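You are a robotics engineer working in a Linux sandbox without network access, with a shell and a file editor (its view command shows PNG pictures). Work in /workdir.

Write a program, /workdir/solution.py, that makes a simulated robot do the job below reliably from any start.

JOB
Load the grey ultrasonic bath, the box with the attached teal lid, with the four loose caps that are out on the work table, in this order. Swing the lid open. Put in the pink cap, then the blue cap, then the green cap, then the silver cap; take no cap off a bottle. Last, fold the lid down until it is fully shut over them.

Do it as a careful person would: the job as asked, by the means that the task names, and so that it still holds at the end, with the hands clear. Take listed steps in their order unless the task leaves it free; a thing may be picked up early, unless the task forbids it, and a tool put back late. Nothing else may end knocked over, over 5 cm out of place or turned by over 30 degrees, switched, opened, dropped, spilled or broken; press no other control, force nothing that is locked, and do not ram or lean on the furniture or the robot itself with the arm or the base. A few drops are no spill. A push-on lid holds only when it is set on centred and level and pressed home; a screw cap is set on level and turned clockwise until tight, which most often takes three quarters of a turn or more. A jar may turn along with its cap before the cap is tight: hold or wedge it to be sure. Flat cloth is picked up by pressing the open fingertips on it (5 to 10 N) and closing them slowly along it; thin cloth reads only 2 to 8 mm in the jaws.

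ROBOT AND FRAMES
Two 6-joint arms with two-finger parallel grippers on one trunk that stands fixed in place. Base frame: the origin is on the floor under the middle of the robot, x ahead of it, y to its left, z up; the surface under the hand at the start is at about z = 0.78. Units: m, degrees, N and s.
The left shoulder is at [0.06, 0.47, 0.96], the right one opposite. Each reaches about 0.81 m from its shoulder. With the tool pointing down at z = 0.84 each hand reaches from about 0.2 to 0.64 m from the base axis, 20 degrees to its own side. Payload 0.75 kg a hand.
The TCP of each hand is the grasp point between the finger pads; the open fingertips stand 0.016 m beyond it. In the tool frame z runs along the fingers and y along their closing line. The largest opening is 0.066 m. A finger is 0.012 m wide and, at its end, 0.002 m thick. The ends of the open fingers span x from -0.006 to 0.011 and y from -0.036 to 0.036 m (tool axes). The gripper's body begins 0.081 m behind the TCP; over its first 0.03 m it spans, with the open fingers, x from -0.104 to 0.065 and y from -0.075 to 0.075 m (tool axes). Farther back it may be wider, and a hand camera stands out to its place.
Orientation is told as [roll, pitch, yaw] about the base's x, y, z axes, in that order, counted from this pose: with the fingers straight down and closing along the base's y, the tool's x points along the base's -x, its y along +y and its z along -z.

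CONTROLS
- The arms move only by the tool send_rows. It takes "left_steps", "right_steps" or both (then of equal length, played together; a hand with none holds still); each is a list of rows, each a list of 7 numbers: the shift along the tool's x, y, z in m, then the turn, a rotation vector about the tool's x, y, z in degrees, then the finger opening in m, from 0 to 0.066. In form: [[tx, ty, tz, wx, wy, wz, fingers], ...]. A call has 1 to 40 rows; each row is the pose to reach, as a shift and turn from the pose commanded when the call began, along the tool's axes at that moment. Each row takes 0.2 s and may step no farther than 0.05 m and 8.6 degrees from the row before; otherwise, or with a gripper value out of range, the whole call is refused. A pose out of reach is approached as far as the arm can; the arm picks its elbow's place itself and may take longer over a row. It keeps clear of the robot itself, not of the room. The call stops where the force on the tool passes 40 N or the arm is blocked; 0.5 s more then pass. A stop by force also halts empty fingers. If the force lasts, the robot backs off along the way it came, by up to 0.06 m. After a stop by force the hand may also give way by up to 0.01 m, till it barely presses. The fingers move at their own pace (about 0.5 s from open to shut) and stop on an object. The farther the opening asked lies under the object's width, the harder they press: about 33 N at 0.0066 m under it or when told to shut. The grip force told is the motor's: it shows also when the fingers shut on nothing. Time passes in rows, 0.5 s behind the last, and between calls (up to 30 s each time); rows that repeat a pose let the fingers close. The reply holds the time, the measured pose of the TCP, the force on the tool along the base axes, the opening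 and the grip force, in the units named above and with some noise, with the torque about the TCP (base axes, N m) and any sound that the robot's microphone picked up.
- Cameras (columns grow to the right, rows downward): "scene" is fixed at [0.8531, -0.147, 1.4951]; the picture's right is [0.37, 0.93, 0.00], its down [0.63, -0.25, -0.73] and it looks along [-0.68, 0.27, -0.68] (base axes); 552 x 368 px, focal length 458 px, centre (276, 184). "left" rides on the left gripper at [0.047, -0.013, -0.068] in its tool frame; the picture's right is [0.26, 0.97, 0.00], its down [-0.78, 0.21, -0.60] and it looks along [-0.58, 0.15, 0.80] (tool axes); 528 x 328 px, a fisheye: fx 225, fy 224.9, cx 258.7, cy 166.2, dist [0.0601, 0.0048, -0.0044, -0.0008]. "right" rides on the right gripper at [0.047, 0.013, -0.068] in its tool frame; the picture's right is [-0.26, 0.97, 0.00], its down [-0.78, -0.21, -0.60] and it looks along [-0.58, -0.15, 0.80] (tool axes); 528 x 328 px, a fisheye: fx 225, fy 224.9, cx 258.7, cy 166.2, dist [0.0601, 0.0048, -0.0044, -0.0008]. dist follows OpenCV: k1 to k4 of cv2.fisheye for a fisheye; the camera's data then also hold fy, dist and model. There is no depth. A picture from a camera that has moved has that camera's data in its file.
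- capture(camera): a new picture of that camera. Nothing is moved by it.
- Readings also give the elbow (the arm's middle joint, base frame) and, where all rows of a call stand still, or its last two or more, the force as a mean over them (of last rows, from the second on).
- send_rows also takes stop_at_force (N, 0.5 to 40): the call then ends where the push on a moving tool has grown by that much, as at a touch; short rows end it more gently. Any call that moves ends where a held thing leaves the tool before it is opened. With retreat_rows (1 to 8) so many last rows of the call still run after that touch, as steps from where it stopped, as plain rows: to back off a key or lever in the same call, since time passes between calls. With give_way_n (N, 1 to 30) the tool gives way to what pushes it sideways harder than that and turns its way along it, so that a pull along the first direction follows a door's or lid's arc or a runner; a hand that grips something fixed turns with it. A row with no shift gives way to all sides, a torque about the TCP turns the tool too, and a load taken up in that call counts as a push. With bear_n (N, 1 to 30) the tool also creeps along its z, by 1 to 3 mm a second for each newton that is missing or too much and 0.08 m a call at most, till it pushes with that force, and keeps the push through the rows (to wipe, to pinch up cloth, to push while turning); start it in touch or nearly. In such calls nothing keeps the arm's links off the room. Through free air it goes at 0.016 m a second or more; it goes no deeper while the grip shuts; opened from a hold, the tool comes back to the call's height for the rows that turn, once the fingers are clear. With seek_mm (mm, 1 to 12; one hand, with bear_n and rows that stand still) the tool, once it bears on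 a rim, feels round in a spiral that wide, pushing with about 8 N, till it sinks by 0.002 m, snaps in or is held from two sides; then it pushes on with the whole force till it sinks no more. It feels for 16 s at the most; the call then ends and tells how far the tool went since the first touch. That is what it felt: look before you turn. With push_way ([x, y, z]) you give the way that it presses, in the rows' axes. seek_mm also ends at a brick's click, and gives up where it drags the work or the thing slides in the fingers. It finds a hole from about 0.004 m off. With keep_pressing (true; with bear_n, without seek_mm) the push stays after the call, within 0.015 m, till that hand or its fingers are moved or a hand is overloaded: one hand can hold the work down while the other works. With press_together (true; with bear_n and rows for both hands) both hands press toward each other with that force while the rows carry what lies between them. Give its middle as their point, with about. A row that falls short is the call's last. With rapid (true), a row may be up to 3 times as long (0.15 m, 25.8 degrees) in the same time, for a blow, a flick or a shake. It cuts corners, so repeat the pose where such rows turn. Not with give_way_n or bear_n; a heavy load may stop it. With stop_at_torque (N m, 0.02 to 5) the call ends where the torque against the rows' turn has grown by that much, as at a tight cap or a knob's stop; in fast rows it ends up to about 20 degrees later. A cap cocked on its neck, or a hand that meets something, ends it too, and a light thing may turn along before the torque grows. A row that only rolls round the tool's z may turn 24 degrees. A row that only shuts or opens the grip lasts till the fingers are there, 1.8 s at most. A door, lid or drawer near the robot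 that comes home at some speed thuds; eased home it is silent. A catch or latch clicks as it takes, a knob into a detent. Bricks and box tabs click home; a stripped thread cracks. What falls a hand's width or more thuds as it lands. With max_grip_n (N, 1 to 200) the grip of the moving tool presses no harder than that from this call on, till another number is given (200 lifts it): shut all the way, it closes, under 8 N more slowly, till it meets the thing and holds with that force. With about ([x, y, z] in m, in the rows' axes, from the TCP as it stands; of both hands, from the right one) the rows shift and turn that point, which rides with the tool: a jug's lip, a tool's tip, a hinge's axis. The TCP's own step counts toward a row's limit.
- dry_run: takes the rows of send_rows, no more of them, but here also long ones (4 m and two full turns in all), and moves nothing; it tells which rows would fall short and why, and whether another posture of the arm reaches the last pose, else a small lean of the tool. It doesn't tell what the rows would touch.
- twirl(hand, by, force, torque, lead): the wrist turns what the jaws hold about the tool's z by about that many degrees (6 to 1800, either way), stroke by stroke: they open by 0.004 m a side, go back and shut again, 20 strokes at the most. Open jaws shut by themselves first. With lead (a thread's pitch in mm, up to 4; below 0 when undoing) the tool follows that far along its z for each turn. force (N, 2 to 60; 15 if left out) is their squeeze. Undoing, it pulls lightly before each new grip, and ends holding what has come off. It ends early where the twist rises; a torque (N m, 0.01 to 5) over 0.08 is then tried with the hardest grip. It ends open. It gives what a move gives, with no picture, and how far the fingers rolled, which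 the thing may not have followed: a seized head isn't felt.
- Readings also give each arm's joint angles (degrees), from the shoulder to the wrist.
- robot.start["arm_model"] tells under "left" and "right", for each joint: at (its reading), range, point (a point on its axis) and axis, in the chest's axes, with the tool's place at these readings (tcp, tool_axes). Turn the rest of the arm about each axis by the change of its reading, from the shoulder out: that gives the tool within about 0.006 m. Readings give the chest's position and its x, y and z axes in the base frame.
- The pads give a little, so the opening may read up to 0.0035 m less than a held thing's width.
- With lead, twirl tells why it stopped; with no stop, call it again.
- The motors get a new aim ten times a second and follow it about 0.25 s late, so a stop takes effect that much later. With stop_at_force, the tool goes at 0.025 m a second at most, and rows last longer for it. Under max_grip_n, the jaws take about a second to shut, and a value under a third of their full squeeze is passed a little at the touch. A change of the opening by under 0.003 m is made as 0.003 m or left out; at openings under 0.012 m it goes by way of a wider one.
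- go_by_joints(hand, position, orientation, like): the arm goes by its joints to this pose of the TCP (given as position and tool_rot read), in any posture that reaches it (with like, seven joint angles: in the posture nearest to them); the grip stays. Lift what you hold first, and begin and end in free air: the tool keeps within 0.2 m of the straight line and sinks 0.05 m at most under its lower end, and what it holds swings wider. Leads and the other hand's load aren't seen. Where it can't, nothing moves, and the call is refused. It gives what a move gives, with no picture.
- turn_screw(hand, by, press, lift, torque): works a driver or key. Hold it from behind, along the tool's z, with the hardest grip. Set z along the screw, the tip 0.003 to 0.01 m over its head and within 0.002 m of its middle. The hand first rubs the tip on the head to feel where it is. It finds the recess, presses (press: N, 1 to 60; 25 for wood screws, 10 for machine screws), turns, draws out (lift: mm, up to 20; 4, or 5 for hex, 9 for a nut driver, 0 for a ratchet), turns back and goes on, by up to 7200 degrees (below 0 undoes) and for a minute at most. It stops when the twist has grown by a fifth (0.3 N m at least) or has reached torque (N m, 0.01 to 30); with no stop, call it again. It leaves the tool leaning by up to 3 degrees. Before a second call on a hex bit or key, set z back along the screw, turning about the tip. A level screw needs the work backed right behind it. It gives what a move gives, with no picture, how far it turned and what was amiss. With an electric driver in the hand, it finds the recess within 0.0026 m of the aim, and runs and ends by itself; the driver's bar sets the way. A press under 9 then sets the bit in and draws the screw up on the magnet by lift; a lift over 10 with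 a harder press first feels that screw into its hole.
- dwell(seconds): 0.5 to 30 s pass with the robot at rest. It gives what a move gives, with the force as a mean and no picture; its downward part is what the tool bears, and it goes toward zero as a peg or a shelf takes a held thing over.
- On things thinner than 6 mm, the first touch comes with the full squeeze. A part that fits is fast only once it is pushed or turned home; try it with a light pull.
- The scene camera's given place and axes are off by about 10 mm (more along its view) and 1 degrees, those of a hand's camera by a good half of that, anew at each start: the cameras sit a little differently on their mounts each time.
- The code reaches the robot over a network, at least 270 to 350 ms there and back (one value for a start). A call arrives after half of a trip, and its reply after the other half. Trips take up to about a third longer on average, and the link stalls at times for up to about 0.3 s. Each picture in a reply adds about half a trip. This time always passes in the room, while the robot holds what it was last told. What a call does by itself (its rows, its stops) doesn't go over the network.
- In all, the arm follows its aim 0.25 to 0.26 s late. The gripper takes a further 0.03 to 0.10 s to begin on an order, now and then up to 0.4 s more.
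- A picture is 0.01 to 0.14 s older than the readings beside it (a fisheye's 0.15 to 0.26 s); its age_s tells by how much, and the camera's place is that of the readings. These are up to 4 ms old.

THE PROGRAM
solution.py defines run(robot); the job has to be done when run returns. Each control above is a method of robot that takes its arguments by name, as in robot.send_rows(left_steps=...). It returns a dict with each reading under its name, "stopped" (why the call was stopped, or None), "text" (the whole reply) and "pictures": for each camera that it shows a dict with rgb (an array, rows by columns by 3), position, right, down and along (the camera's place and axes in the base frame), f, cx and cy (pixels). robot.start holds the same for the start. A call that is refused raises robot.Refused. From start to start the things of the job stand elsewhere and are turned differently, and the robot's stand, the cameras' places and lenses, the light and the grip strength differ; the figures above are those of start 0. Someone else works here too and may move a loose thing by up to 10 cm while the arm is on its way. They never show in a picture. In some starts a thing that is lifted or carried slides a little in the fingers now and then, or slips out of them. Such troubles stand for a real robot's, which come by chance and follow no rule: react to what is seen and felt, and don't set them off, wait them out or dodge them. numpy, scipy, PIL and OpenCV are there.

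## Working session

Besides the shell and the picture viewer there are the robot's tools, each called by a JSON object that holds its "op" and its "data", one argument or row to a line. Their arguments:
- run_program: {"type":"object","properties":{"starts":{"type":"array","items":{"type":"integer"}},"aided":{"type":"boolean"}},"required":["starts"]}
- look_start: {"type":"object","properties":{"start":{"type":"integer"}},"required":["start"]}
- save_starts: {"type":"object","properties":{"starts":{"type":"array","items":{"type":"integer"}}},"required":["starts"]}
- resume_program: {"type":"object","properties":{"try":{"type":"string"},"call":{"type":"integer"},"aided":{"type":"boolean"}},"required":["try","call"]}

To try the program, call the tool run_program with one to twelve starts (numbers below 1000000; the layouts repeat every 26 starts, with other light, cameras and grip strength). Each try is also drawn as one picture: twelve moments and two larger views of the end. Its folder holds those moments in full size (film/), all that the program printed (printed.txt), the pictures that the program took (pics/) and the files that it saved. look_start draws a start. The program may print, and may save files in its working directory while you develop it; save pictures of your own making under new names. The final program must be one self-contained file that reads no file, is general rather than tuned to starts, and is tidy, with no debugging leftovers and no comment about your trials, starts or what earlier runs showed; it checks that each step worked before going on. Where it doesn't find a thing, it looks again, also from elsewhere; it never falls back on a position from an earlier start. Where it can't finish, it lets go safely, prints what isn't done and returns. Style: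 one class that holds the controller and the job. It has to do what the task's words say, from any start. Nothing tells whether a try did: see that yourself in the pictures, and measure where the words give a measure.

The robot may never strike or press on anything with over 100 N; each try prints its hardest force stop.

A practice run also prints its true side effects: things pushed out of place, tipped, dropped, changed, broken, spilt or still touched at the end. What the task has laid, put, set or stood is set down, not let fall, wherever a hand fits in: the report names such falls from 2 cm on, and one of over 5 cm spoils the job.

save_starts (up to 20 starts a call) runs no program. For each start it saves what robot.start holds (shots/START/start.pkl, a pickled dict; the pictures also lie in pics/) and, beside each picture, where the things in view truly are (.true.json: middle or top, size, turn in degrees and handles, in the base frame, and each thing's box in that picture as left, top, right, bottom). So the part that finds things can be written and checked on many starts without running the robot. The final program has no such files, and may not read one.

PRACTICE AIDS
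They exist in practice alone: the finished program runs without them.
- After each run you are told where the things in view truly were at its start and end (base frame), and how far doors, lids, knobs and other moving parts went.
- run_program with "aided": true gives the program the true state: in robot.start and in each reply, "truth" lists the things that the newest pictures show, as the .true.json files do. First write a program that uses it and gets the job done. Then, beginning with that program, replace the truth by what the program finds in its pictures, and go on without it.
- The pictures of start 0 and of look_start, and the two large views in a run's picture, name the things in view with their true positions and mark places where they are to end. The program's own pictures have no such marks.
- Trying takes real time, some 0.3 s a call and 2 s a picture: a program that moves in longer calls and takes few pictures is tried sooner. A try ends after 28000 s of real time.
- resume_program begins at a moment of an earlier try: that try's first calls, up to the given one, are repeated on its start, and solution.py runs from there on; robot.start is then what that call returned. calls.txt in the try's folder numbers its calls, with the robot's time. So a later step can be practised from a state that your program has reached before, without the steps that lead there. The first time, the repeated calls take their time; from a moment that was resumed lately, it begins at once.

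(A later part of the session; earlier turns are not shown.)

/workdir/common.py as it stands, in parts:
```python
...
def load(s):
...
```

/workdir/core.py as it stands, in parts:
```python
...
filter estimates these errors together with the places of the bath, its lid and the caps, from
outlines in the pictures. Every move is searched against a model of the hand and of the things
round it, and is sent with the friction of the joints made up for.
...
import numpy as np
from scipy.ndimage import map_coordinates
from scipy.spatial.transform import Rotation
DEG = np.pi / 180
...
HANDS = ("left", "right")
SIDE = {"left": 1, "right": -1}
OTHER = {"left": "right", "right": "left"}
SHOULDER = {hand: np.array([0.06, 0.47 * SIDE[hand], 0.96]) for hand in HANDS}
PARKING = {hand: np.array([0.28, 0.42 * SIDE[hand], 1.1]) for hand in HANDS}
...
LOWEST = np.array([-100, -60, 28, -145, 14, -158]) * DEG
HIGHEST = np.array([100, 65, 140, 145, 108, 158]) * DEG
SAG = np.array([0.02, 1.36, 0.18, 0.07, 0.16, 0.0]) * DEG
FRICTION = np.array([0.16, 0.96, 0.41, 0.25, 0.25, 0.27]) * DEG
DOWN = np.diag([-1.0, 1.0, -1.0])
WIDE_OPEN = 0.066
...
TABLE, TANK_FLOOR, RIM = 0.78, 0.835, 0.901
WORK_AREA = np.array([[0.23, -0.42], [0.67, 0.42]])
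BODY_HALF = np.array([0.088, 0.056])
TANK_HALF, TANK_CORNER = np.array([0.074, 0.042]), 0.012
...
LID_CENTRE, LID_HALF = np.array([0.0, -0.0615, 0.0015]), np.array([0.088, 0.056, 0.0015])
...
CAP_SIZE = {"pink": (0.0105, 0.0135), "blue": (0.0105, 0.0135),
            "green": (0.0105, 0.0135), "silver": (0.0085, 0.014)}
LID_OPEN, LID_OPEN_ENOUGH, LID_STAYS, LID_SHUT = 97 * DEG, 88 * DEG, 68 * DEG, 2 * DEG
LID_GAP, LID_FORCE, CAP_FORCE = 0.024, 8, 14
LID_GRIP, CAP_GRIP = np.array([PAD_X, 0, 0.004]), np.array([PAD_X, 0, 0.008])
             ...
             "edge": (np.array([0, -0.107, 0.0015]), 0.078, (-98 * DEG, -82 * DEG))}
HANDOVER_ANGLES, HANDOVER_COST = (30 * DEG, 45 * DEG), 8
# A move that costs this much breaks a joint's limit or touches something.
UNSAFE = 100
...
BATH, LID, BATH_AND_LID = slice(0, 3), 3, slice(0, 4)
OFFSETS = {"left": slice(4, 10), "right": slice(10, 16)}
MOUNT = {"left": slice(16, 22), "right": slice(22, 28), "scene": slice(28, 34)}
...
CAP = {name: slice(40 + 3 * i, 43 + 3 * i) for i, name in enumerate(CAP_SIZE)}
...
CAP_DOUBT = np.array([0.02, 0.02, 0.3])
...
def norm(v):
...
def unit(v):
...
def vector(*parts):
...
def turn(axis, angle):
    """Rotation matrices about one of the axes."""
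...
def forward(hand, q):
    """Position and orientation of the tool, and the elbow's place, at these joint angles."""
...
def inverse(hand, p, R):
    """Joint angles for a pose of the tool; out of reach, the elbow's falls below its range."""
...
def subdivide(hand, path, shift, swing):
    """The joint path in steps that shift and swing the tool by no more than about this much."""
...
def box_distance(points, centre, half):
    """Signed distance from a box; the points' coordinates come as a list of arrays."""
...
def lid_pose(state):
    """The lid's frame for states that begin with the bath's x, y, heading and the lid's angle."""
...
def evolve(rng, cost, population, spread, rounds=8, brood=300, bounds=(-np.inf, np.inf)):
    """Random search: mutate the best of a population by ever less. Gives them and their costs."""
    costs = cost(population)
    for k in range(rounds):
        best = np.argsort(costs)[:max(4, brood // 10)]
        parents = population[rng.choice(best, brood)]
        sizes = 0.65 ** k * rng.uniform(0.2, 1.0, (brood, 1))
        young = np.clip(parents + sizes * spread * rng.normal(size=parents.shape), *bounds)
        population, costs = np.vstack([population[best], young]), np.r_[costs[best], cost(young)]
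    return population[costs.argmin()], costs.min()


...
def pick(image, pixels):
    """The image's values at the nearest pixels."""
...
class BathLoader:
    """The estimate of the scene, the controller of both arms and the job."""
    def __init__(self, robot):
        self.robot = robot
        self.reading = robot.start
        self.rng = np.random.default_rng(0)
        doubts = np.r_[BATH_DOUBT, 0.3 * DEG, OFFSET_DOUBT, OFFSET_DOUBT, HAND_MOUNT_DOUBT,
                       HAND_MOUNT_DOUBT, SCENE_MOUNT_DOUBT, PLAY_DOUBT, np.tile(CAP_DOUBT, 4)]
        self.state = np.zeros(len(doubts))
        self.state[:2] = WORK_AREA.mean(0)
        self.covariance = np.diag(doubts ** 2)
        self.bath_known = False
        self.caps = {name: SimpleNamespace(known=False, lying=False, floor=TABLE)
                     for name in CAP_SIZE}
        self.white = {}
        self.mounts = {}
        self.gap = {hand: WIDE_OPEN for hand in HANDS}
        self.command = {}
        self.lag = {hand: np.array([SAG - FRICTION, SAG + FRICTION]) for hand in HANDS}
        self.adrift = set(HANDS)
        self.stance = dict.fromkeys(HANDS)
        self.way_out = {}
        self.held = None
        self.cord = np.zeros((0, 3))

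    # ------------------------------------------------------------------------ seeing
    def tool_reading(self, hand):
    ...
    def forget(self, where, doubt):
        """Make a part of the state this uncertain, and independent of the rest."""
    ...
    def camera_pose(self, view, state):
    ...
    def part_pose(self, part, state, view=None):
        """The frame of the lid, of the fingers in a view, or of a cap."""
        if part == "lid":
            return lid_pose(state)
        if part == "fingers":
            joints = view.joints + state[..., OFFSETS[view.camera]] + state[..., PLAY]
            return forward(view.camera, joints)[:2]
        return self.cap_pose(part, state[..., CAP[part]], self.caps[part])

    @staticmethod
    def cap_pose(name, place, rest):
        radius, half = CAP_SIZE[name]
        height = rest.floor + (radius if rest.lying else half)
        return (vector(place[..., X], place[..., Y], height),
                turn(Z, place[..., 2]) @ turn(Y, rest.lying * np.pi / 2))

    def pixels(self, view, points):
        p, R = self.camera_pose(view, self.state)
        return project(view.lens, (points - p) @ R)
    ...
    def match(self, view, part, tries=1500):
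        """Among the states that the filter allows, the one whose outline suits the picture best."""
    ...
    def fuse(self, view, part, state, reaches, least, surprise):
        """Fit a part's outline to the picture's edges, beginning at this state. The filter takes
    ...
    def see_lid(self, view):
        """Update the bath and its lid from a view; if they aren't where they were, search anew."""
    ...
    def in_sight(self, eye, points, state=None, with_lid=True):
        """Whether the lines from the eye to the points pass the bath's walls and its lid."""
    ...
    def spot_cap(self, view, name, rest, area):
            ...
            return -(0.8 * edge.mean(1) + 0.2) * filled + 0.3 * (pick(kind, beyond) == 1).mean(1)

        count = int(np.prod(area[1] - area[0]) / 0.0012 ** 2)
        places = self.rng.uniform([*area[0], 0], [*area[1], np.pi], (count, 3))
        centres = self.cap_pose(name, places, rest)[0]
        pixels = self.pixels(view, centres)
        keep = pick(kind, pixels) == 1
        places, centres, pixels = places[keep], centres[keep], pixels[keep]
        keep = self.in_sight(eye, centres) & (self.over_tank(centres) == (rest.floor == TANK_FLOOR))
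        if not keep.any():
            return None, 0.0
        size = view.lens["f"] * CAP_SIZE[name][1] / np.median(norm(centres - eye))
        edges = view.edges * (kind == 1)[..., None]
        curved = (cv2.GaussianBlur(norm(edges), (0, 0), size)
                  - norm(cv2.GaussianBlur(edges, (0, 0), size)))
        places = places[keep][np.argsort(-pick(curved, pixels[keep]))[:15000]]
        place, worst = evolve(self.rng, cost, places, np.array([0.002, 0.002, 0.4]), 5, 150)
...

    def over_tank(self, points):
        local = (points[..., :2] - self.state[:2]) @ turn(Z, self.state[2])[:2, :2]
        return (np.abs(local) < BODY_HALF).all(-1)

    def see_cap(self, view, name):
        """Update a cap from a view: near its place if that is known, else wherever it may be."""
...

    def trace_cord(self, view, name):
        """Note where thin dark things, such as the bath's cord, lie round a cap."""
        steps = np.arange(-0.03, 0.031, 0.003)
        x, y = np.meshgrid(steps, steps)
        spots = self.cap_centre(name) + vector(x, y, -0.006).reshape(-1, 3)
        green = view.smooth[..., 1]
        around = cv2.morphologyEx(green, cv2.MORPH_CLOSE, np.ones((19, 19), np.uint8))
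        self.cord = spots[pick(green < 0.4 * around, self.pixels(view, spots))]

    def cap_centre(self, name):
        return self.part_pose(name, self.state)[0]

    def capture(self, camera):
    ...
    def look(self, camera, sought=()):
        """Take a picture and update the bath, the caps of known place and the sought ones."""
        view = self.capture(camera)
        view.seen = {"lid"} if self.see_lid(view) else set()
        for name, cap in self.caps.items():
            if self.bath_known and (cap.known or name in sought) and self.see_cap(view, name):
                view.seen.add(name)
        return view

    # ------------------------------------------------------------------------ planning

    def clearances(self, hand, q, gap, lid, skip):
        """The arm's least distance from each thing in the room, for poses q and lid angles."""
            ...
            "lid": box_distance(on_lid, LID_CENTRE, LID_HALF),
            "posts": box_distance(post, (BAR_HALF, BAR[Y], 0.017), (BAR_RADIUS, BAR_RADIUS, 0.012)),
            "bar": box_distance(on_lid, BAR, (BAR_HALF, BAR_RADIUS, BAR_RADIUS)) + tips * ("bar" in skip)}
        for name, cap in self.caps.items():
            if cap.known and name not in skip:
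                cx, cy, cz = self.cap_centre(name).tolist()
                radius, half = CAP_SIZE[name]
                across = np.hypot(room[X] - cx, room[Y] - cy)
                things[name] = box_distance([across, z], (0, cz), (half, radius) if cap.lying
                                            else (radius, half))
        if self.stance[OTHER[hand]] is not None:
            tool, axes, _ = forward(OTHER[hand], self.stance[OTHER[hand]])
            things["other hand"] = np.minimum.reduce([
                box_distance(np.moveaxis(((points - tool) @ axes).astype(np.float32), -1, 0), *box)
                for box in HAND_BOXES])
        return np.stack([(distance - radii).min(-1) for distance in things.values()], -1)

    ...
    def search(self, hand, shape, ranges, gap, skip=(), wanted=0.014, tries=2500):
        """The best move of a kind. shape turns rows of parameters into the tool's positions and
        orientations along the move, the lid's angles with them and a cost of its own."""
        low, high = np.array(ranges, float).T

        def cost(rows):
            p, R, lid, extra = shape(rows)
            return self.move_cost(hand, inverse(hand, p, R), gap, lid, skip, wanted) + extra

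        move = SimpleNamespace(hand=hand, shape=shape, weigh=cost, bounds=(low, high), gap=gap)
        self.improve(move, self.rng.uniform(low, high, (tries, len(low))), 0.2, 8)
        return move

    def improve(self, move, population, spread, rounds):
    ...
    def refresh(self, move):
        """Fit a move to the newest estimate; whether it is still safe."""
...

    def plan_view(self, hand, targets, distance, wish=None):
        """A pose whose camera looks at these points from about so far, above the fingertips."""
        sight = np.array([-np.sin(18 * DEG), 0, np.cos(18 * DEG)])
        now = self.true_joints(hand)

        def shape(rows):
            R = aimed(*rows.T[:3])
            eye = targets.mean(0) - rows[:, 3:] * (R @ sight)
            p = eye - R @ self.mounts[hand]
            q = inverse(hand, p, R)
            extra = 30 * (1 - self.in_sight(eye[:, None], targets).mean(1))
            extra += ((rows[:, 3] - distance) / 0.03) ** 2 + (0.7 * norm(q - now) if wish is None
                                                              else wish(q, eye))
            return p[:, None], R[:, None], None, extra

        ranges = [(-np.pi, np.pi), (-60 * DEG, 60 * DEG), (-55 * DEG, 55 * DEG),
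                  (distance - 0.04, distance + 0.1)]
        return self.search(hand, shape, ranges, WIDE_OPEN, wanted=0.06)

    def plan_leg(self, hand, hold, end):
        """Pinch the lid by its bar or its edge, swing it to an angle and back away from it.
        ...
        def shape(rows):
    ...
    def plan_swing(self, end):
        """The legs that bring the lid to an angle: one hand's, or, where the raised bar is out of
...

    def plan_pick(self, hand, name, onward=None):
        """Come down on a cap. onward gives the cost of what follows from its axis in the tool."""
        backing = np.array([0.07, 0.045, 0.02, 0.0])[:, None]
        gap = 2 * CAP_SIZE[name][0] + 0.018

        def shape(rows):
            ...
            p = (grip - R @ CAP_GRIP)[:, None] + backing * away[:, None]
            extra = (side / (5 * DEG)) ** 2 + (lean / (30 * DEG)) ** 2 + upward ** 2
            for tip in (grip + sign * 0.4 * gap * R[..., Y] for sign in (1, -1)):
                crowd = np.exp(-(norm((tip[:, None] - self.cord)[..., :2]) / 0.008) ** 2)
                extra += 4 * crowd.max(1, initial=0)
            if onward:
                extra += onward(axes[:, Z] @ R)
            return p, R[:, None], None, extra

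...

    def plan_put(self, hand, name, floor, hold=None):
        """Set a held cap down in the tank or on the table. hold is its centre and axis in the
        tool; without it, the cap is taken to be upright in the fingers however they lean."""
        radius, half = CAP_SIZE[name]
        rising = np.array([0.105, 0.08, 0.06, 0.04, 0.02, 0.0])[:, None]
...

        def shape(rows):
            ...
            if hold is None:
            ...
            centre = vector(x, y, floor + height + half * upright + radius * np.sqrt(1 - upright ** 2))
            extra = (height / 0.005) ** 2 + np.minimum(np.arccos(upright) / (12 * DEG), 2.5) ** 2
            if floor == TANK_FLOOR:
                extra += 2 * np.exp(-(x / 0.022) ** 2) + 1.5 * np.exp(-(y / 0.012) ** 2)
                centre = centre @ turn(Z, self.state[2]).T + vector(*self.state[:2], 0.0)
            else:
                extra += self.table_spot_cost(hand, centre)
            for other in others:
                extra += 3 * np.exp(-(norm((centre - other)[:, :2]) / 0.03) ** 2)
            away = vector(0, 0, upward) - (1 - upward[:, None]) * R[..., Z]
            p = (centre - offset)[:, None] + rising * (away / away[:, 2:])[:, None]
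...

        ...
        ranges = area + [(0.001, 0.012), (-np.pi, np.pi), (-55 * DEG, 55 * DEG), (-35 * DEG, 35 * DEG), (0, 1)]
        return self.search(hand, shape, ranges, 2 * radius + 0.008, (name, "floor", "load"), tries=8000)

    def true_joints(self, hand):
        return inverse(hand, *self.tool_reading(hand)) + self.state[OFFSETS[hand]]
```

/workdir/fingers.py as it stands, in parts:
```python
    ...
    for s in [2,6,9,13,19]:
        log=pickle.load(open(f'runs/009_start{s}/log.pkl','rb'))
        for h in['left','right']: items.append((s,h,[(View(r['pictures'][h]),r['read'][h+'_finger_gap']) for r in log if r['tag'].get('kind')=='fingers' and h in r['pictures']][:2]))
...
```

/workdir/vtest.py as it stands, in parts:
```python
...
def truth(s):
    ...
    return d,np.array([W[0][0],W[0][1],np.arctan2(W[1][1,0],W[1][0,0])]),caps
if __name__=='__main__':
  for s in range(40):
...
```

```bash
cd /workdir; python3 - <<'EOF'
s=open('core.py').read()
# cord map
a=s.index("    def trace_cord(");b=s.index("    def cap_centre(")
s=s[:a]+'''    def trace_cord(self, view):
        """Note where thin dark things, such as the bath's cord, lie on the table."""
        green = view.smooth[..., 1]
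        around = cv2.morphologyEx(green, cv2.MORPH_CLOSE, np.ones((17, 17), np.uint8))
        pixels = self.pixels(view, TABLE_GRID)
        shown = pick(view.valid & (around > 50), pixels)
        shown &= self.in_sight(self.camera_pose(view, self.state)[0], TABLE_GRID)
        self.cord[shown] = pick(green < 0.4 * around, pixels)[shown]
        self.cord_distance = distance_transform_edt(~self.cord, GRID_STEP)

    def from_cord(self, points):
        return pick(self.cord_distance, (points[..., :2] - WORK_AREA[0]) / GRID_STEP)

'''+s[b:]
s=s.replace("from scipy.ndimage import map_coordinates","from scipy.ndimage import distance_transform_edt, map_coordinates")
s=s.replace('''BODY_HALF = np''','''GRID_STEP = 0.003
TABLE_GRID = np.stack(np.meshgrid(*(np.arange(*ends, GRID_STEP) for ends in WORK_AREA.T),
                                  [TABLE + 0.005]), -1)[:, :, 0]
BODY_HALF = np''',1)
s=s.replace('''        self.cord = np.zeros((0, 3))
''','''        self.cord = np.zeros(TABLE_GRID.shape[:2], bool)
        self.cord_distance = np.ones(self.cord.shape)
''').replace("        self.way_out = {}\n","")
s=s.replace('''                view.seen.add(name)
        return view
''','''                view.seen.add(name)
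        self.trace_cord(view)
        return view.seen
''').replace("view.seen","seen")
s=s.replace('''            for tip in (grip + sign * 0.4 * gap * R[..., Y] for sign in (1, -1)):
                crowd = np.exp(-(norm((tip[:, None] - self.cord)[..., :2]) / 0.008) ** 2)
                extra += 4 * crowd.max(1, initial=0)
            if onward:
                extra += onward(axes[:, Z] @ R)
''','''            for across in (-0.45 * gap, 0.45 * gap):
                extra += 3 * np.exp(-(self.from_cord(grip + across * R[..., Y]) / 0.008) ** 2)
            if not self.caps[name].lying:
                extra += ((lean - best_lean) / (15 * DEG)) ** 2
''').replace('''    def plan_pick(self, hand, name, onward=None):
        """Come down on a cap. onward gives the cost of what follows from its axis in the tool."""''','''    def plan_pick(self, hand, name, best_lean=0.0):
        """Come down on a cap, if possible with the lean at which it is to be set down."""''').replace("(side / (5 * DEG)) ** 2 + (lean / (30 * DEG)) ** 2 + upward ** 2","(side / (5 * DEG)) ** 2 + (lean / (45 * DEG)) ** 2 + upward ** 2")
s=s.replace('''            extra = (height / 0.005) ** 2 + np.minimum(np.arccos(upright) / (12 * DEG), 2.5) ** 2
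''','''            extra = (height / 0.005) ** 2
            if not self.caps[name].lying:
                extra += np.minimum(np.arccos(upright) / (12 * DEG), 4) ** 2
''').replace('''                extra += self.table_spot_cost(hand, centre)
            for other in others:
                extra += 3 * np.exp(-(norm((centre - other)[:, :2]) / 0.03) ** 2)
''','''                stretch = norm((centre - SHOULDER[taker])[:, :2])
                extra += (np.maximum(stretch - 0.54, 0) / 0.02) ** 2
                extra += 20 * np.exp(-(self.from_cord(centre) / 0.025) ** 2)
                extra += 20 * np.exp(-(self.from_bath(centre) / 0.04) ** 2)
            for other in others:
                apart = norm((centre - other)[:, :2])
                extra += 4 * np.exp(-(apart / (0.03 if floor == TANK_FLOOR else 0.06)) ** 2)
                extra += (np.maximum(0.029 - apart, 0) / 0.0015) ** 2
''').replace("def plan_put(self, hand, name, floor, hold=None):","def plan_put(self, hand, name, hold=None, taker=None):").replace('''        """Set a held cap down in the tank or on the table. hold is its centre and axis in the
        tool; without it, the cap is taken to be upright in the fingers however they lean."""
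''','''        """Set a cap down in the tank, or on the table for a taker. hold is its centre and axis in
        the tool; without it, the cap is taken to be upright in the fingers however they lean."""
        floor = TABLE if taker else TANK_FLOOR
''').replace('''        return self.search(hand, shape, ranges, 2 * radius + 0.008, (name, "floor", "load"), tries=8000)
''','''        move = self.search(hand, shape, ranges, 2 * radius + 0.007, (name, "floor", "load"), tries=8000)
        move.floor = floor
        return move

    def hold_of(self, name, q, hand):
        """A cap's centre and axis in the tool once the fingers have shut on it at these joints."""
        p, R, _ = forward(hand, q)
        centre, axes = self.part_pose(name, self.state)
        return (centre - p) @ R * [1, 0, 1], unit(axes[:, Z] @ R * [1, 0, 1])

    def plan_transfer(self, name, may_relay):
        """How to pick a cap and where to put it: into the tank, or, if no hand can do both well,
        on the table for the hand that reaches best into the tank."""
        puts = {hand: self.plan_put(hand, name) for hand in HANDS}
        picks = {hand: self.plan_pick(hand, name, puts[hand].choice[4]) for hand in HANDS}
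        options = []
        for hand in HANDS:
            if max(picks[hand].cost, puts[hand].cost) < UNSAFE:
                put = self.plan_put(hand, name, self.hold_of(name, picks[hand].path[-1], hand))
                options.append((picks[hand].cost + put.cost, picks[hand], put))
        taker = min(HANDS, key=lambda hand: puts[hand].cost)
        relay_cost = puts[taker].cost + RELAY_COST
        if may_relay and all(option[0] > relay_cost for option in options):
            giver = min(HANDS, key=lambda hand: picks[hand].cost)
            take = self.plan_pick(giver, name, self.plan_put(giver, name, taker=taker).choice[4])
            put = self.plan_put(giver, name, self.hold_of(name, take.path[-1], giver), taker)
            options.append((relay_cost + take.cost + put.cost / 2, take, put))
        options = [option for option in options if max(option[1].cost, option[2].cost) < UNSAFE]
        return min(options, key=lambda option: option[0])[1:] if options else None

    def plan_route(self, hand, goal):
        """Joint angles that lead through free air from where the arm is to the goal."""
        start = self.true_joints(hand)
        shares = np.linspace(0, 1, 9)[1:, None]

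        def corners(rows):
            thirds = np.linspace(start, goal, 4)
            return thirds + np.pad(rows.reshape(-1, 2, 6), ((0, 0), (1, 1), (0, 0)))

        def cost(rows):
            a = corners(rows)
            path = (a[:, :-1, None] + shares * np.diff(a, axis=1)[:, :, None]).reshape(len(a), -1, 6)[:, :-1]
            free = self.clearances(hand, path, self.opening(hand), np.array(self.state[LID]), ())
            read = a[:, 1:3] - self.state[OFFSETS[hand]]
            beyond = np.maximum(np.maximum(LOWEST - read, read - HIGHEST), 0).sum((1, 2))
            crowding = (np.maximum(0.04 - free, 0) / 0.01) ** 2
            return (crowding.sum(2).mean(1) + crowding.max((1, 2)) + norm(rows) + 1000 * beyond
                    + UNSAFE * (free[:, 2:-2].min((1, 2)) < 0.005))

        straight = np.zeros((1, 12))
        if cost(straight)[0] < 1.5:
            return goal[None]
        spread = np.tile([10, 14, 14, 20, 15, 30], 2) * DEG
        for tries in (100, 600):
            detours = self.rng.normal(size=(tries, 12)) * spread * self.rng.uniform(0, 1.5, (tries, 1))
            best, worst = evolve(self.rng, cost, np.vstack([straight, detours]), spread / 2, 6, 50)
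            if worst < 10:
                break
        if worst >= UNSAFE:
            raise RuntimeError(f"no free way for the {hand} arm")
        return corners(best[None])[0, 1:]

    # ------------------------------------------------------------------------ moving
''')
s=s.replace('''    def over_tank(self, points):
        local = (points[..., :2] - self.state[:2]) @ turn(Z, self.state[2])[:2, :2]
        return (np.abs(local) < BODY_HALF).all(-1)
''','''    def from_bath(self, points):
        """The distance of points from the bath's footprint; zero over it."""
        local = (points[..., :2] - self.state[:2]) @ turn(Z, self.state[2])[:2, :2]
        return norm(np.maximum(np.abs(local) - BODY_HALF, 0))
''').replace("(self.over_tank(centres) == (rest.floor == TANK_FLOOR))","((self.from_bath(centres) == 0) == (rest.floor == TANK_FLOOR))")
s=s.replace('''HANDOVER_ANGLES, HANDOVER_COST = (30 * DEG, 45 * DEG), 8
''','''HANDOVER_ANGLES, HANDOVER_COST, RELAY_COST = (30 * DEG, 45 * DEG), 7, 10
''')
s=s.replace('''                things[name] = box_distance([across, z], (0, cz), (half, radius) if cap.lying
                                            else (radius, half))
''','''                size = (half, radius) if cap.lying else (radius, half)
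                things[name] = box_distance([across, z], (0, cz), size) + 0.006 * (cap.floor > TABLE)
''')
s=s.replace("self.improve(move, self.rng.uniform(low, high, (tries, len(low))), 0.2, 8)","self.improve(move, self.rng.uniform(low, high, (tries, len(low))), 0.25, 12)")
s=s.replace("sizes = 0.65 ** k * rng.uniform","sizes = 0.04 ** (k / rounds) * rng.uniform")
a=s.index("    @staticmethod\n    def best(");b=s.index("    def plan_view(")
s=s[:a]+s[b:]
s=s[:s.index("    def true_joints(")]+'''    def read_joints(self, hand):
        return inverse(hand, *self.tool_reading(hand))

    def true_joints(self, hand):
        return self.read_joints(hand) + self.state[OFFSETS[hand]]

    def opening(self, hand):
        return self.reading[f"{hand}_finger_gap"]

    def follow(self, hand, path, pace=1.0, free=True):
        """Drive through these true joint angles; whether the arm got there. Each joint is led by
        the lag that friction gives it in its direction, which is learnt on free moves."""
        start = self.read_joints(hand)
        goals = np.vstack([start, path - self.state[OFFSETS[hand]]])
        goals = subdivide(hand, goals, 0.025 * pace, 5 * DEG * pace)
        bounds, lags = self.lag[hand], [start - self.command[hand]]
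        for step in np.diff(goals, axis=0):
            lags.append(np.clip(lags[-1] - 25 * step, *bounds))
        commands = subdivide(hand, goals - lags, 0.045, 8 * DEG)[1:]
        for part in np.array_split(commands, len(commands) // 21 + 1):
            origin, axes, _ = forward(hand, self.command[hand])
            p, R, _ = forward(hand, np.vstack([part, part[-1]]))
            turns = Rotation.from_matrix(axes.T @ R).as_rotvec(degrees=True)
            rows = np.c_[(p - origin) @ axes, turns, np.full(len(p), self.gap[hand])]
            self.reading = self.robot.send_rows(**{f"{hand}_steps": rows.tolist()})
            self.stance[hand] = self.true_joints(hand)
            lag = self.read_joints(hand) - part[-1]
            if self.reading["stopped"]:
                self.command[hand] = self.read_joints(hand)
                self.adrift.add(hand)
                return False
            self.command[hand] = part[-1]
        if free:
            learnt = np.where(bounds == lags[-1], lag, bounds)
            learnt = np.array([np.minimum(learnt[0], lag), np.maximum(learnt[1], lag)])
            self.lag[hand] = np.clip(learnt, SAG - 2 * FRICTION - DEG, SAG + 2 * FRICTION + DEG)
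        return True

    def reach(self, hand, path, tolerance=0.0015):
        """Follow a short path slowly, then correct till the tool is at its end."""
        arrived = self.follow(hand, path, 0.45)
        for _ in range(3):
            now = self.true_joints(hand)
            if not arrived or self.miss(hand, path[-1]) < tolerance:
                break
            arrived = self.follow(hand, np.where(np.abs(path[-1:] - now) > 0.08 * DEG, path[-1:], now))
        return arrived and self.miss(hand, path[-1]) < tolerance + 0.005

    def miss(self, hand, q):
        return norm(forward(hand, self.true_joints(hand))[0] - forward(hand, q)[0])

    def grip(self, hand, gap, force=CAP_FORCE):
        """Move the fingers alone; gives the opening at which they come to rest."""
        self.gap[hand] = gap
        rows = [[0, 0, 0, 0, 0, 0, gap]] * 2
        self.reading = self.robot.send_rows(**{f"{hand}_steps": rows}, max_grip_n=force)
        return self.opening(hand)

    def travel(self, hand, goal):
        return self.follow(hand, self.plan_route(hand, goal))

    def park(self, hand):
        """Bring a hand to its place aside; there its commanded pose is known again after a stop."""
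        joints = inverse(hand, PARKING[hand], DOWN)
        if self.stance[hand] is not None:
            for _ in range(3):
                if self.travel(hand, joints + self.state[OFFSETS[hand]]):
                    break
            else:
                raise RuntimeError(f"the {hand} arm is held up")
        if hand in self.adrift:
            self.reading = self.robot.go_by_joints(hand=hand, position=PARKING[hand].tolist(),
                                                   orientation=[0, 0, 0])
            self.command[hand] = joints
            self.lag[hand] = np.array([SAG - FRICTION, SAG + FRICTION])
            self.adrift.discard(hand)
        self.stance[hand] = None

    def call_up(self, hand):
        """Make ready for this hand to work alone."""
        self.park(OTHER[hand])
        if hand in self.adrift:
            self.park(hand)

    def back_out(self, move):
        """Leave along a move's way in, from wherever the hand has got to."""
        nearest = np.argmin([self.miss(move.hand, q) for q in move.path])
        for _ in range(3):
            if self.follow(move.hand, move.path[max(nearest - 1, 0)::-1], 0.6, False):
                return
            nearest = np.argmin([self.miss(move.hand, q) for q in move.path])

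    # ------------------------------------------------------------------------ the job

    def inspect(self, hand, targets, distance, sought=(), wish=None):
        """Look at these points with a hand's camera; gives what was seen."""
        self.call_up(hand)
        move = self.plan_view(hand, targets, distance, wish)
        if move.cost >= UNSAFE:
            return set()
        self.gap[hand] = WIDE_OPEN
        self.travel(hand, move.path[0])
        return self.look(hand, sought)

    def lid_corners(self):
        origin, axes = lid_pose(self.state)
        corners = LID_CENTRE + LID_HALF * [[1, 1, 0], [1, -1, 0], [-1, 1, 0], [-1, -1, 0]]
        return origin + corners @ axes.T

    def calibrate(self):
        """Learn each camera's mount from the fingertips, find the bath, and learn each arm's
        errors from views of the lid in postures that differ as much as they can."""
        for hand in HANDS:
            self.park(hand)
        for hand in HANDS:
            for gap in (0.03, WIDE_OPEN):
                self.grip(hand, gap)
                view = self.capture(hand)
                self.fuse(view, "fingers", self.match(view, "fingers"), (5, 3, 2), 0.6, 30)
        self.look("scene", ("pink", "blue", "green"))
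        for hand, ahead in zip(2 * HANDS, (0.42, 0.42, 0.52, 0.52)):
            if not self.bath_known:
                self.inspect(hand, np.array([[ahead, 0.05 * SIDE[hand], RIM]]), 0.33)
        if not self.bath_known:
            raise RuntimeError("the bath was not found")
        for hand in HANDS:
            postures, good = [], 0

            def novelty(q, eye):
                return sum(8 * np.exp(-(norm((q - old) * [2, 2, 1.5, 1, 1, 0.6]) / (75 * DEG)) ** 2)
                           for old in postures)

            while good < 5 and len(postures) < 9:
                good += "lid" in self.inspect(hand, self.lid_corners(), 0.22, CAP_SIZE, novelty)
                postures.append(self.true_joints(hand))
            if good < 3:
                raise RuntimeError(f"the {hand} camera did not make out the lid")

    def measure_lid(self, hand):
        """Find the lid's angle and the bath's place again after the lid was handled."""
        postures = []

        def facing(q, eye):
            origin, axes = lid_pose(self.state)
            slant = np.abs(unit(eye - origin - axes @ LID_CENTRE) @ axes[:, Z])
            return (20 * np.maximum(0.7 - slant, 0) ** 2 + 0.5 * norm(q - self.true_joints(hand))
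                    + sum(6 * np.exp(-(norm(q - old) / (40 * DEG)) ** 2) for old in postures))

        views = "lid" in self.look("scene")
        for _ in range(4):
            views += 2 * ("lid" in self.inspect(hand, self.lid_corners(), 0.22, wish=facing))
            postures.append(self.true_joints(hand))
            if views >= 3:
                break
        if not views:
            raise RuntimeError("the lid was not seen")

    def lid_moved(self, angle, doubt):
        self.state[LID] = angle
        self.forget(slice(LID, LID + 1), [doubt])
        self.covariance[BATH, BATH] += np.diag([0.002, 0.002, 1.0 * DEG]) ** 2

    def take_lid(self, leg):
        """Pinch the lid at the beginning of a leg; whether it is held."""
        hand = leg.hand
        self.gap[hand] = WIDE_OPEN
        if not self.travel(hand, leg.path[0]):
            return False
        self.look(hand)
        self.grip(hand, LID_GAP)
        if self.refresh(leg) and self.reach(hand, leg.path[:2], 0.003) and self.reach(hand, leg.path[2:3]):
            width = self.grip(hand, 0.0, LID_FORCE)
            if width < 0.012 and (leg.hold == "edge" or width > 0.003):
                return True
        self.leave_lid(hand)
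        return False

    def leave_lid(self, hand):
        self.grip(hand, LID_GAP - 0.004)
        p, R, _ = forward(hand, self.true_joints(hand))
        path = inverse(hand, p - np.array([[0.025], [0.055]]) * R[:, Z], R)
        self.follow(hand, np.clip(path, LOWEST - 3 * DEG, HIGHEST + 3 * DEG), 0.5, False)

    def carry_lid(self, leg, path, end):
        arrived = self.follow(leg.hand, path, 0.4, False)
        self.lid_moved(end, (5 if arrived else 40) * DEG)
        return arrived

    def swing_lid(self, end):
        """One attempt to swing the lid to an angle; gives the hand that had it last."""
        for hand in HANDS:
            self.park(hand)
        start, holder = self.state[LID], None
        for leg in self.plan_swing(end):
            if holder:
                self.look("scene")
                leg = self.plan_leg(leg.hand, leg.hold, end)
            if leg.cost >= UNSAFE or not self.take_lid(leg):
                if holder:
                    self.carry_lid(holder, holder.path[-4:1:-1], start)
                break
            if holder:
                self.leave_lid(holder.hand)
                self.park(holder.hand)
            holder = leg
            if not self.carry_lid(leg, leg.path[3:-2], leg.end):
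                break
        if holder:
            self.leave_lid(holder.hand)
        return (holder or leg).hand

    def set_lid(self, end, done):
        """Swing the lid till the pictures show that it is where it should be."""
        for _ in range(4):
            if done(self.state[LID]):
                return
            self.measure_lid(self.swing_lid(end))
        if not done(self.state[LID]):
            raise RuntimeError(f"the lid stays at {self.state[LID] / DEG:.0f} degrees")

    def find_cap(self, name):
        """Search for a cap: from the fixed camera, then all over the table and in the tank."""
        spots = [vector(*self.state[:2], TANK_FLOOR)]
        spots += [vector(*self.state[:2], TABLE) + turn(Z, self.state[2]) @ [x, y, 0]
                  for x, y in ((0.14, 0), (-0.14, 0), (0, 0.12), (0, -0.11))]
        spots += [vector(x, y, TABLE) for x in (0.32, 0.45, 0.58) for y in (-0.32, -0.17, 0.17, 0.32)]
        spots.sort(key=lambda spot: norm(spot - self.cap_centre(name)))
        patch = 0.02 * np.array([[1, 1, 0], [1, -1, 0], [-1, 1, 0], [-1, -1, 0]]) + [0, 0, 0.012]
        if name != "silver":
            self.look("scene", [name])
        for distance in (0.2, 0.16):
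            for spot in spots:
                if self.caps[name].known:
                    return
                hand = min(HANDS, key=lambda hand: self.plan_view(hand, spot + patch, distance).cost)
                self.inspect(hand, spot + patch, distance, [name])
        if not self.caps[name].known:
            raise RuntimeError(f"the {name} cap was not found")

    def cap_stays(self, name, hand):
        """Look at a cap that is about to be taken; whether it still is about where it was."""
        before, lying = self.cap_centre(name), self.caps[name].lying
        if name not in self.look(hand):
            self.caps[name].known = False
            self.look(hand, [name])
        cap = self.caps[name]
        return cap.known and cap.lying == lying and norm(self.cap_centre(name) - before) < 0.012

    def holds_cap(self, hand, name):
        return abs(self.opening(hand) - 2 * CAP_SIZE[name][0] + 0.001) < 0.005

    def pick_cap(self, name, move):
        """Take a cap and lift it; gives its hold in the tool, or None if it isn't held."""
        hand = move.hand
        self.call_up(hand)
        self.gap[hand] = move.gap
        if not (self.travel(hand, move.path[0]) and self.cap_stays(name, hand)):
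            return None
        self.improve(move, move.choice[None], 0.03, 3)
        there = (move.cost < UNSAFE and self.reach(hand, move.path[:-1], 0.003)
                 and self.cap_stays(name, hand) and self.refresh(move) and self.reach(hand, move.path[-1:]))
        hold = self.hold_of(name, self.true_joints(hand), hand)
        if there:
            self.grip(hand, 0.0)
            if self.holds_cap(hand, name):
                self.held = (hand, name)
                self.caps[name].known = False
            else:
                self.grip(hand, move.gap)
        self.back_out(move)
        return hold if self.held else None

    def put_cap(self, name, move):
        """Carry the held cap to a place and set it down; whether it was let go there."""
        hand = move.hand
        if not (self.travel(hand, move.path[0]) and self.holds_cap(hand, name)):
            return False
        self.look(hand)
        there = (self.refresh(move) and self.reach(hand, move.path[:3], 0.002)
                 and self.reach(hand, move.path[3:5], 0.002) and self.reach(hand, move.path[5:], 0.002))
        if there and self.holds_cap(hand, name):
            p, R, _ = forward(hand, self.true_joints(hand))
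            self.grip(hand, move.gap)
            self.held = None
            self.state[CAP[name]][:2] = (p + R @ CAP_GRIP)[:2]
            self.forget(CAP[name], CAP_DOUBT)
            self.caps[name].known, self.caps[name].floor = True, move.floor
        self.back_out(move)
        return not self.held

    def cap_lost(self, hand, name):
        """The cap has left the fingers: it is to be sought from below the hand."""
        self.held = None
        self.caps[name].known = False
        self.state[CAP[name]][:2] = self.tool_reading(hand)[0][:2]
        self.reading = self.robot.dwell(seconds=2)
        self.grip(hand, WIDE_OPEN)

    def deliver(self, name, put, hold):
        """Set the held cap down as planned, trying other ways if that fails; then look at it."""
        hand = put.hand
        taker = None if put.floor == TANK_FLOOR else put.taker
        for attempt in range(4):
            if not self.holds_cap(hand, name):
                self.cap_lost(hand, name)
                return
            if attempt:
                self.call_up(hand)
                put = self.plan_put(hand, name, hold, taker if attempt < 3 else hand)
            if put.cost < UNSAFE and self.put_cap(name, put):
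                break
        else:
            raise RuntimeError(f"the {name} cap could not be set down")
        self.grip(hand, WIDE_OPEN)
        if name not in self.look(hand):
            centre = self.cap_centre(name)[None]
            self.caps[name].known = name in self.inspect(hand, centre, 0.16)

    def load_cap(self, name):
        """Go on till the pictures show the cap in the tank."""
        relays = 0
        for _ in range(12):
            if not self.caps[name].known:
                self.find_cap(name)
            if self.caps[name].floor == TANK_FLOOR:
                return
            for hand in HANDS:
                self.park(hand)
            plan = self.plan_transfer(name, relays < 3)
            if plan is None:
                self.caps[name].known = False
                continue
            take, put = plan
            hold = self.pick_cap(name, take)
            if hold is not None:
                relays += put.floor == TABLE
                self.deliver(name, put, hold)
        raise RuntimeError(f"the {name} cap could not be brought into the tank")

    def give_up(self):
        """Set down what is held, and take the hands away."""
        try:
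            if self.held:
                hand, name = self.held
                self.put_cap(name, self.plan_put(hand, name, taker=hand))
            for hand in HANDS:
                if not self.held and self.gap[hand] == 0:
                    self.leave_lid(hand)
                self.park(hand)
        except (RuntimeError, self.robot.Refused) as error:
            print(f"The hands stay where they are: {error}")

    def run(self):
        steps = [("find the bath", self.calibrate),
                 ("open the lid", lambda: self.set_lid(LID_OPEN, lambda angle: angle > LID_OPEN_ENOUGH))]
        steps += [(f"put in the {name} cap", lambda name=name: self.load_cap(name)) for name in CAP_SIZE]
        steps += [("shut the lid", lambda: self.set_lid(0.0, lambda angle: angle < LID_SHUT)),
                  ("clear the hands", lambda: [self.park(hand) for hand in HANDS])]
        for number, (_, step) in enumerate(steps):
            try:
                step()
            except (RuntimeError, self.robot.Refused) as error:
                self.give_up()
                print(f"Stopped: {error}. Not done: {', '.join(text for text, _ in steps[number:])}.")
                return
        print("The four caps are in the bath and its lid is shut.")


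def run(robot):
    BathLoader(robot).run()
'''
s=s.replace("        move.floor = floor\n","        move.floor, move.taker = floor, taker\n").replace("        taker = None if put.floor == TANK_FLOOR else put.taker\n","        taker = put.taker\n")
open('core.py','w').write(s)
EOF
cat > etest.py <<'EOF'
from vtest import *
# replay logged views through the filter
def replay(s,verbose=True):
    d,b,caps=truth(s);log=pickle.load(open(f'runs/009_start{s}/log.pkl','rb'));L=BathLoader(NS(start=d))
    for r in log:
        cam,pic=list(r['pictures'].items())[0];L.reading=r['read'];k=r['tag'].get('kind')
        L.robot.capture=lambda camera:r
        if k=='fingers':
            v=L.capture(cam);ok=L.fuse(v,'fingers',L.match(v,'fingers'),(5,3,2),0.6,30);print(cam,'fingers',ok,L.note,(L.state[MOUNT[cam]][:3]*1000).round(1))
        else:
            v=L.capture(cam);x0=L.state.copy();ok=L.see_lid(v);o=f"{cam} {ok} {L.note}"
            for n in CAP_SIZE:
                if cam=='scene' and n=='silver': continue
                kn=L.caps[n].known;L.note=None;ok=L.see_cap(v,n);e=L.state[CAP[n]][:2]-caps[n][:2]-(L.state[:2]-b[:2])
                o+=f" | {n[0]}{'' if kn else '?'} {L.score:.2f}"+(f" {'L' if L.caps[n].lying else ''}{norm(e)*1000:.0f}mm {L.note[1:] if L.note else None}" if ok else '')
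            if verbose: print(o)
    print((L.state[:3]-b)*[1000,1000,57.3],[(L.state[OFFSETS[h]]/DEG).round(1) for h in HANDS])
if __name__=='__main__':
    for s in sys.argv[1:]: replay(int(s))
EOF
time python3 etest.py 6
```

```text
scene True ('lid', 0.92, 2.3) | p? 0.83 4mm (1.0, 1.3) | b? 0.83 3mm (0.83, 0.3) | g? 0.79 4mm (0.92, 0.0)
left fingers True ('fingers', 0.96, 7.0) [-4.6  5.1 12.1]
left fingers True ('fingers', 1.0, 0.5) [-4.6  5.5 12. ]
left fingers False ('fingers', 0.15, 1.1) [-4.6  5.5 12. ]
left True ('lid', 0.81, 1.8) | p 0.35 | b 0.00 | g 0.00 | s? 0.56
left True ('lid', 0.88, 4.6) | p 0.00 | b 0.37 | g 0.00 | s? 0.52
left True ('lid', 0.72, 4.2) | p 0.00 | b 0.89 3mm (1.0, 1.1) | g 0.80 1mm (0.96, 4.5) | s? 0.72 1mm (0.96, 0.3)
left True ('lid', 0.81, 2.2) | p 0.87 1mm (1.0, 1.9) | b 0.89 1mm (1.0, 1.5) | g 0.86 0mm (1.0, 1.3) | s 0.73 0mm (0.92, 1.9)
left True ('lid', 0.86, 1.7) | p 0.00 | b 0.89 2mm (1.0, 0.8) | g 0.27 | s 0.70 0mm (0.79, 2.1)
left True ('lid', 0.85, 2.6) | p 0.91 1mm (0.83, 2.1) | b 0.00 | g 0.85 1mm (0.88, 1.9) | s 0.70 0mm (0.58, 0.1)
left True ('lid', 0.86, 1.3) | p 0.89 1mm (0.83, 2.5) | b 0.88 1mm (1.0, 1.9) | g 0.70 1mm (0.96, 0.1) | s 0.67 0mm (0.88, 0.5)
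left True ('lid', 0.79, 4.8) | p 0.84 1mm (0.83, 3.3) | b 0.60 1mm (0.67, 1.6) | g 0.89 1mm (0.71, 1.2) | s 0.69 1mm (1.0, 0.7)
left True ('lid', 0.93, 0.2) | p 0.00 | b 0.84 1mm (1.0, 1.8) | g 0.46 | s 0.63 1mm (0.96, 0.2)
left True ('lid', 0.78, 1.9) | p 0.91 1mm (0.62, 2.1) | b 0.00 | g 0.68 3mm (0.58, 0.0) | s 0.12
left True ('lid', 0.92, 5.7) | p 0.09 | b 0.90 1mm (1.0, 1.2) | g 0.82 3mm (0.42, 1.6) | s 0.65 0mm (0.96, 0.8)
left True ('lid', 0.89, 6.6) | p 0.00 | b 0.87 1mm (1.0, 1.5) | g 0.82 2mm (0.75, 2.4) | s 0.62 L4mm (0.88, 0.1)
left True ('lid', 0.92, 4.6) | p 0.85 1mm (1.0, 1.6) | b 0.84 0mm (0.79, 1.3) | g 0.00 | s 0.74 L6mm (0.83, 0.0)
left True ('lid', 0.88, 0.3) | p 0.12 | b 0.86 1mm (1.0, 1.9) | g 0.00 | s 0.74 L4mm (0.71, 0.7)
left True ('lid', 0.79, 2.1) | p 0.26 | b 0.86 1mm (1.0, 1.1) | g 0.82 2mm (0.96, 0.1) | s 0.67 L7mm (0.83, 0.0)
left True ('lid', 0.85, 3.0) | p 0.84 1mm (1.0, 0.6) | b 0.86 1mm (1.0, 0.4) | g 0.00 | s 0.62 L7mm (0.92, 1.7)
left True ('lid', 0.6, 2.8) | p 0.00 | b 0.82 1mm (1.0, 0.2) | g 0.84 2mm (0.92, 1.3) | s 0.67 L6mm (0.5, 11.7)
left True ('lid', 0.88, 9.4) | p 0.86 2mm (1.0, 0.9) | b 0.88 1mm (1.0, 0.1) | g 0.00 | s 0.70 L6mm (0.42, 4.5)
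left True ('lid', 0.72, 1.2) | p 0.00 | b 0.89 1mm (0.92, 1.7) | g 0.25 | s 0.69 L4mm (1.0, 0.1)
left True ('lid', 0.76, 0.8) | p 0.35 | b 0.62 1mm (0.42, 0.7) | g 0.13 | s 0.82 L8mm (0.92, 0.0)
left True ('lid', 0.76, 0.6) | p 0.00 | b 0.00 | g 0.00 | s 0.00
left True ('lid', 0.97, 0.5) | p 0.00 | b 0.16 | g 0.00 | s 0.42
left True ('lid', 0.89, 0.9) | p 0.00 | b 0.87 1mm (1.0, 0.7) | g 0.78 2mm (0.88, 1.6) | s 0.70 L8mm (0.5, 3.2)
left True ('lid', 0.78, 6.1) | p 0.81 2mm (0.88, 1.4) | b 0.00 | g 0.88 2mm (0.96, 0.6) | s 0.21
right fingers True ('fingers', 0.94, 4.2) [-9.9 -0.5  3.8]
right fingers True ('fingers', 0.74, 0.2) [-9.9 -0.6  3.7]
right fingers False ('fingers', 0.74, 0.2) [-9.9 -0.6  3.7]
right True ('lid', 0.92, 3.6) | p 0.71 2mm (0.96, 0.9) | b 0.81 1mm (1.0, 1.5) | g 0.30 | s 0.57 0mm (0.83, 0.6)
right True ('lid', 0.82, 6.1) | p 0.00 | b 0.35 | g 0.00 | s 0.90 2mm (0.67, 0.7)
right True ('lid', 0.9, 2.5) | p 0.00 | b 0.81 2mm (1.0, 0.7) | g 0.00 | s 0.87 1mm (0.75, 2.3)
right True ('lid', 0.67, 4.5) | p 0.88 2mm (0.67, 3.2) | b 0.87 2mm (0.71, 3.4) | g 0.82 2mm (1.0, 1.7) | s 0.65 L5mm (0.83, 0.2)
right True ('lid', 0.64, 2.8) | p 0.86 2mm (0.83, 4.2) | b 0.86 2mm (1.0, 0.5) | g 0.83 2mm (1.0, 2.0) | s 0.33
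right True ('lid', 0.81, 2.9) | p 0.00 | b 0.00 | g 0.00 | s 0.00
right True ('lid', 0.76, 6.4) | p 0.87 2mm (0.67, 1.3) | b 0.82 2mm (1.0, 3.3) | g 0.80 2mm (0.67, 1.2) | s 0.71 L3mm (0.79, 0.1)
right True ('lid', 0.78, 4.0) | p 0.00 | b 0.86 2mm (0.75, 2.7) | g 0.00 | s 0.00
right True ('lid', 0.92, 1.0) | p 0.00 | b 0.00 | g 0.00 | s 0.65 2mm (0.88, 0.0)
right True ('lid', 0.94, 3.4) | p 0.83 2mm (1.0, 1.2) | b 0.82 2mm (1.0, 0.3) | g 0.76 2mm (1.0, 0.1) | s 0.59 2mm (0.71, 2.2)
right True ('lid', 0.74, 1.0) | p 0.09 | b 0.85 1mm (0.96, 4.0) | g 0.00 | s 0.70 1mm (0.83, 1.1)
right True ('lid', 0.78, 0.2) | p 0.92 1mm (1.0, 1.1) | b 0.00 | g 0.66 2mm (0.88, 0.8) | s 0.63 L7mm (1.0, 0.0)
right True ('lid', 0.88, 1.5) | p 0.85 2mm (1.0, 2.3) | b 0.00 | g 0.76 2mm (0.88, 0.8) | s 0.28
right True ('lid', 0.92, 0.2) | p 0.77 2mm (0.88, 0.9) | b 0.24 | g 0.61 2mm (0.71, 0.3) | s 0.75 1mm (0.67, 0.8)
right True ('lid', 0.74, 1.1) | p 0.83 2mm (0.92, 2.0) | b 0.84 1mm (1.0, 1.3) | g 0.82 2mm (1.0, 1.4) | s 0.61 1mm (0.88, 1.7)
right True ('lid', 0.79, 2.8) | p 0.00 | b 0.00 | g 0.00 | s 0.00
right True ('lid', 0.68, 0.6) | p 0.85 2mm (0.83, 2.8) | b 0.00 | g 0.57 2mm (0.67, 0.9) | s 0.14
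right True ('lid', 0.86, 1.5) | p 0.68 1mm (0.79, 0.8) | b 0.00 | g 0.10 | s 0.00
right True ('lid', 0.9, 1.5) | p 0.79 2mm (1.0, 1.8) | b 0.00 | g 0.78 2mm (0.96, 0.7) | s 0.59 1mm (0.75, 1.0)
right True ('lid', 0.61, 4.3) | p 0.86 2mm (1.0, 0.9) | b 0.66 1mm (0.5, 1.7) | g 0.83 2mm (0.92, 0.9) | s 0.67 2mm (0.92, 0.5)
right True ('lid', 0.69, 0.9) | p 0.85 1mm (0.92, 1.8) | b 0.85 1mm (0.92, 1.5) | g 0.13 | s 0.00
right True ('lid', 0.92, 1.7) | p 0.59 1mm (0.62, 1.1) | b 0.85 1mm (1.0, 1.0) | g 0.16 | s 0.30
right True ('lid', 0.62, 1.4) | p 0.83 2mm (0.88, 3.0) | b 0.00 | g 0.77 2mm (0.79, 1.8) | s 0.22
right True ('lid', 0.88, 3.7) | p 0.72 1mm (0.79, 1.1) | b 0.00 | g 0.28 | s 0.21
[2.946 1.027 0.01 ] [array([ 0.6, -0.7,  0.4, -2.5, -1.4,  2.6]), array([ 0.6, -0.4,  0. , -0.3, -2. ,  2.2])]
real	0m21.289s
user	0m31.941s
sys	0m0.371s
```

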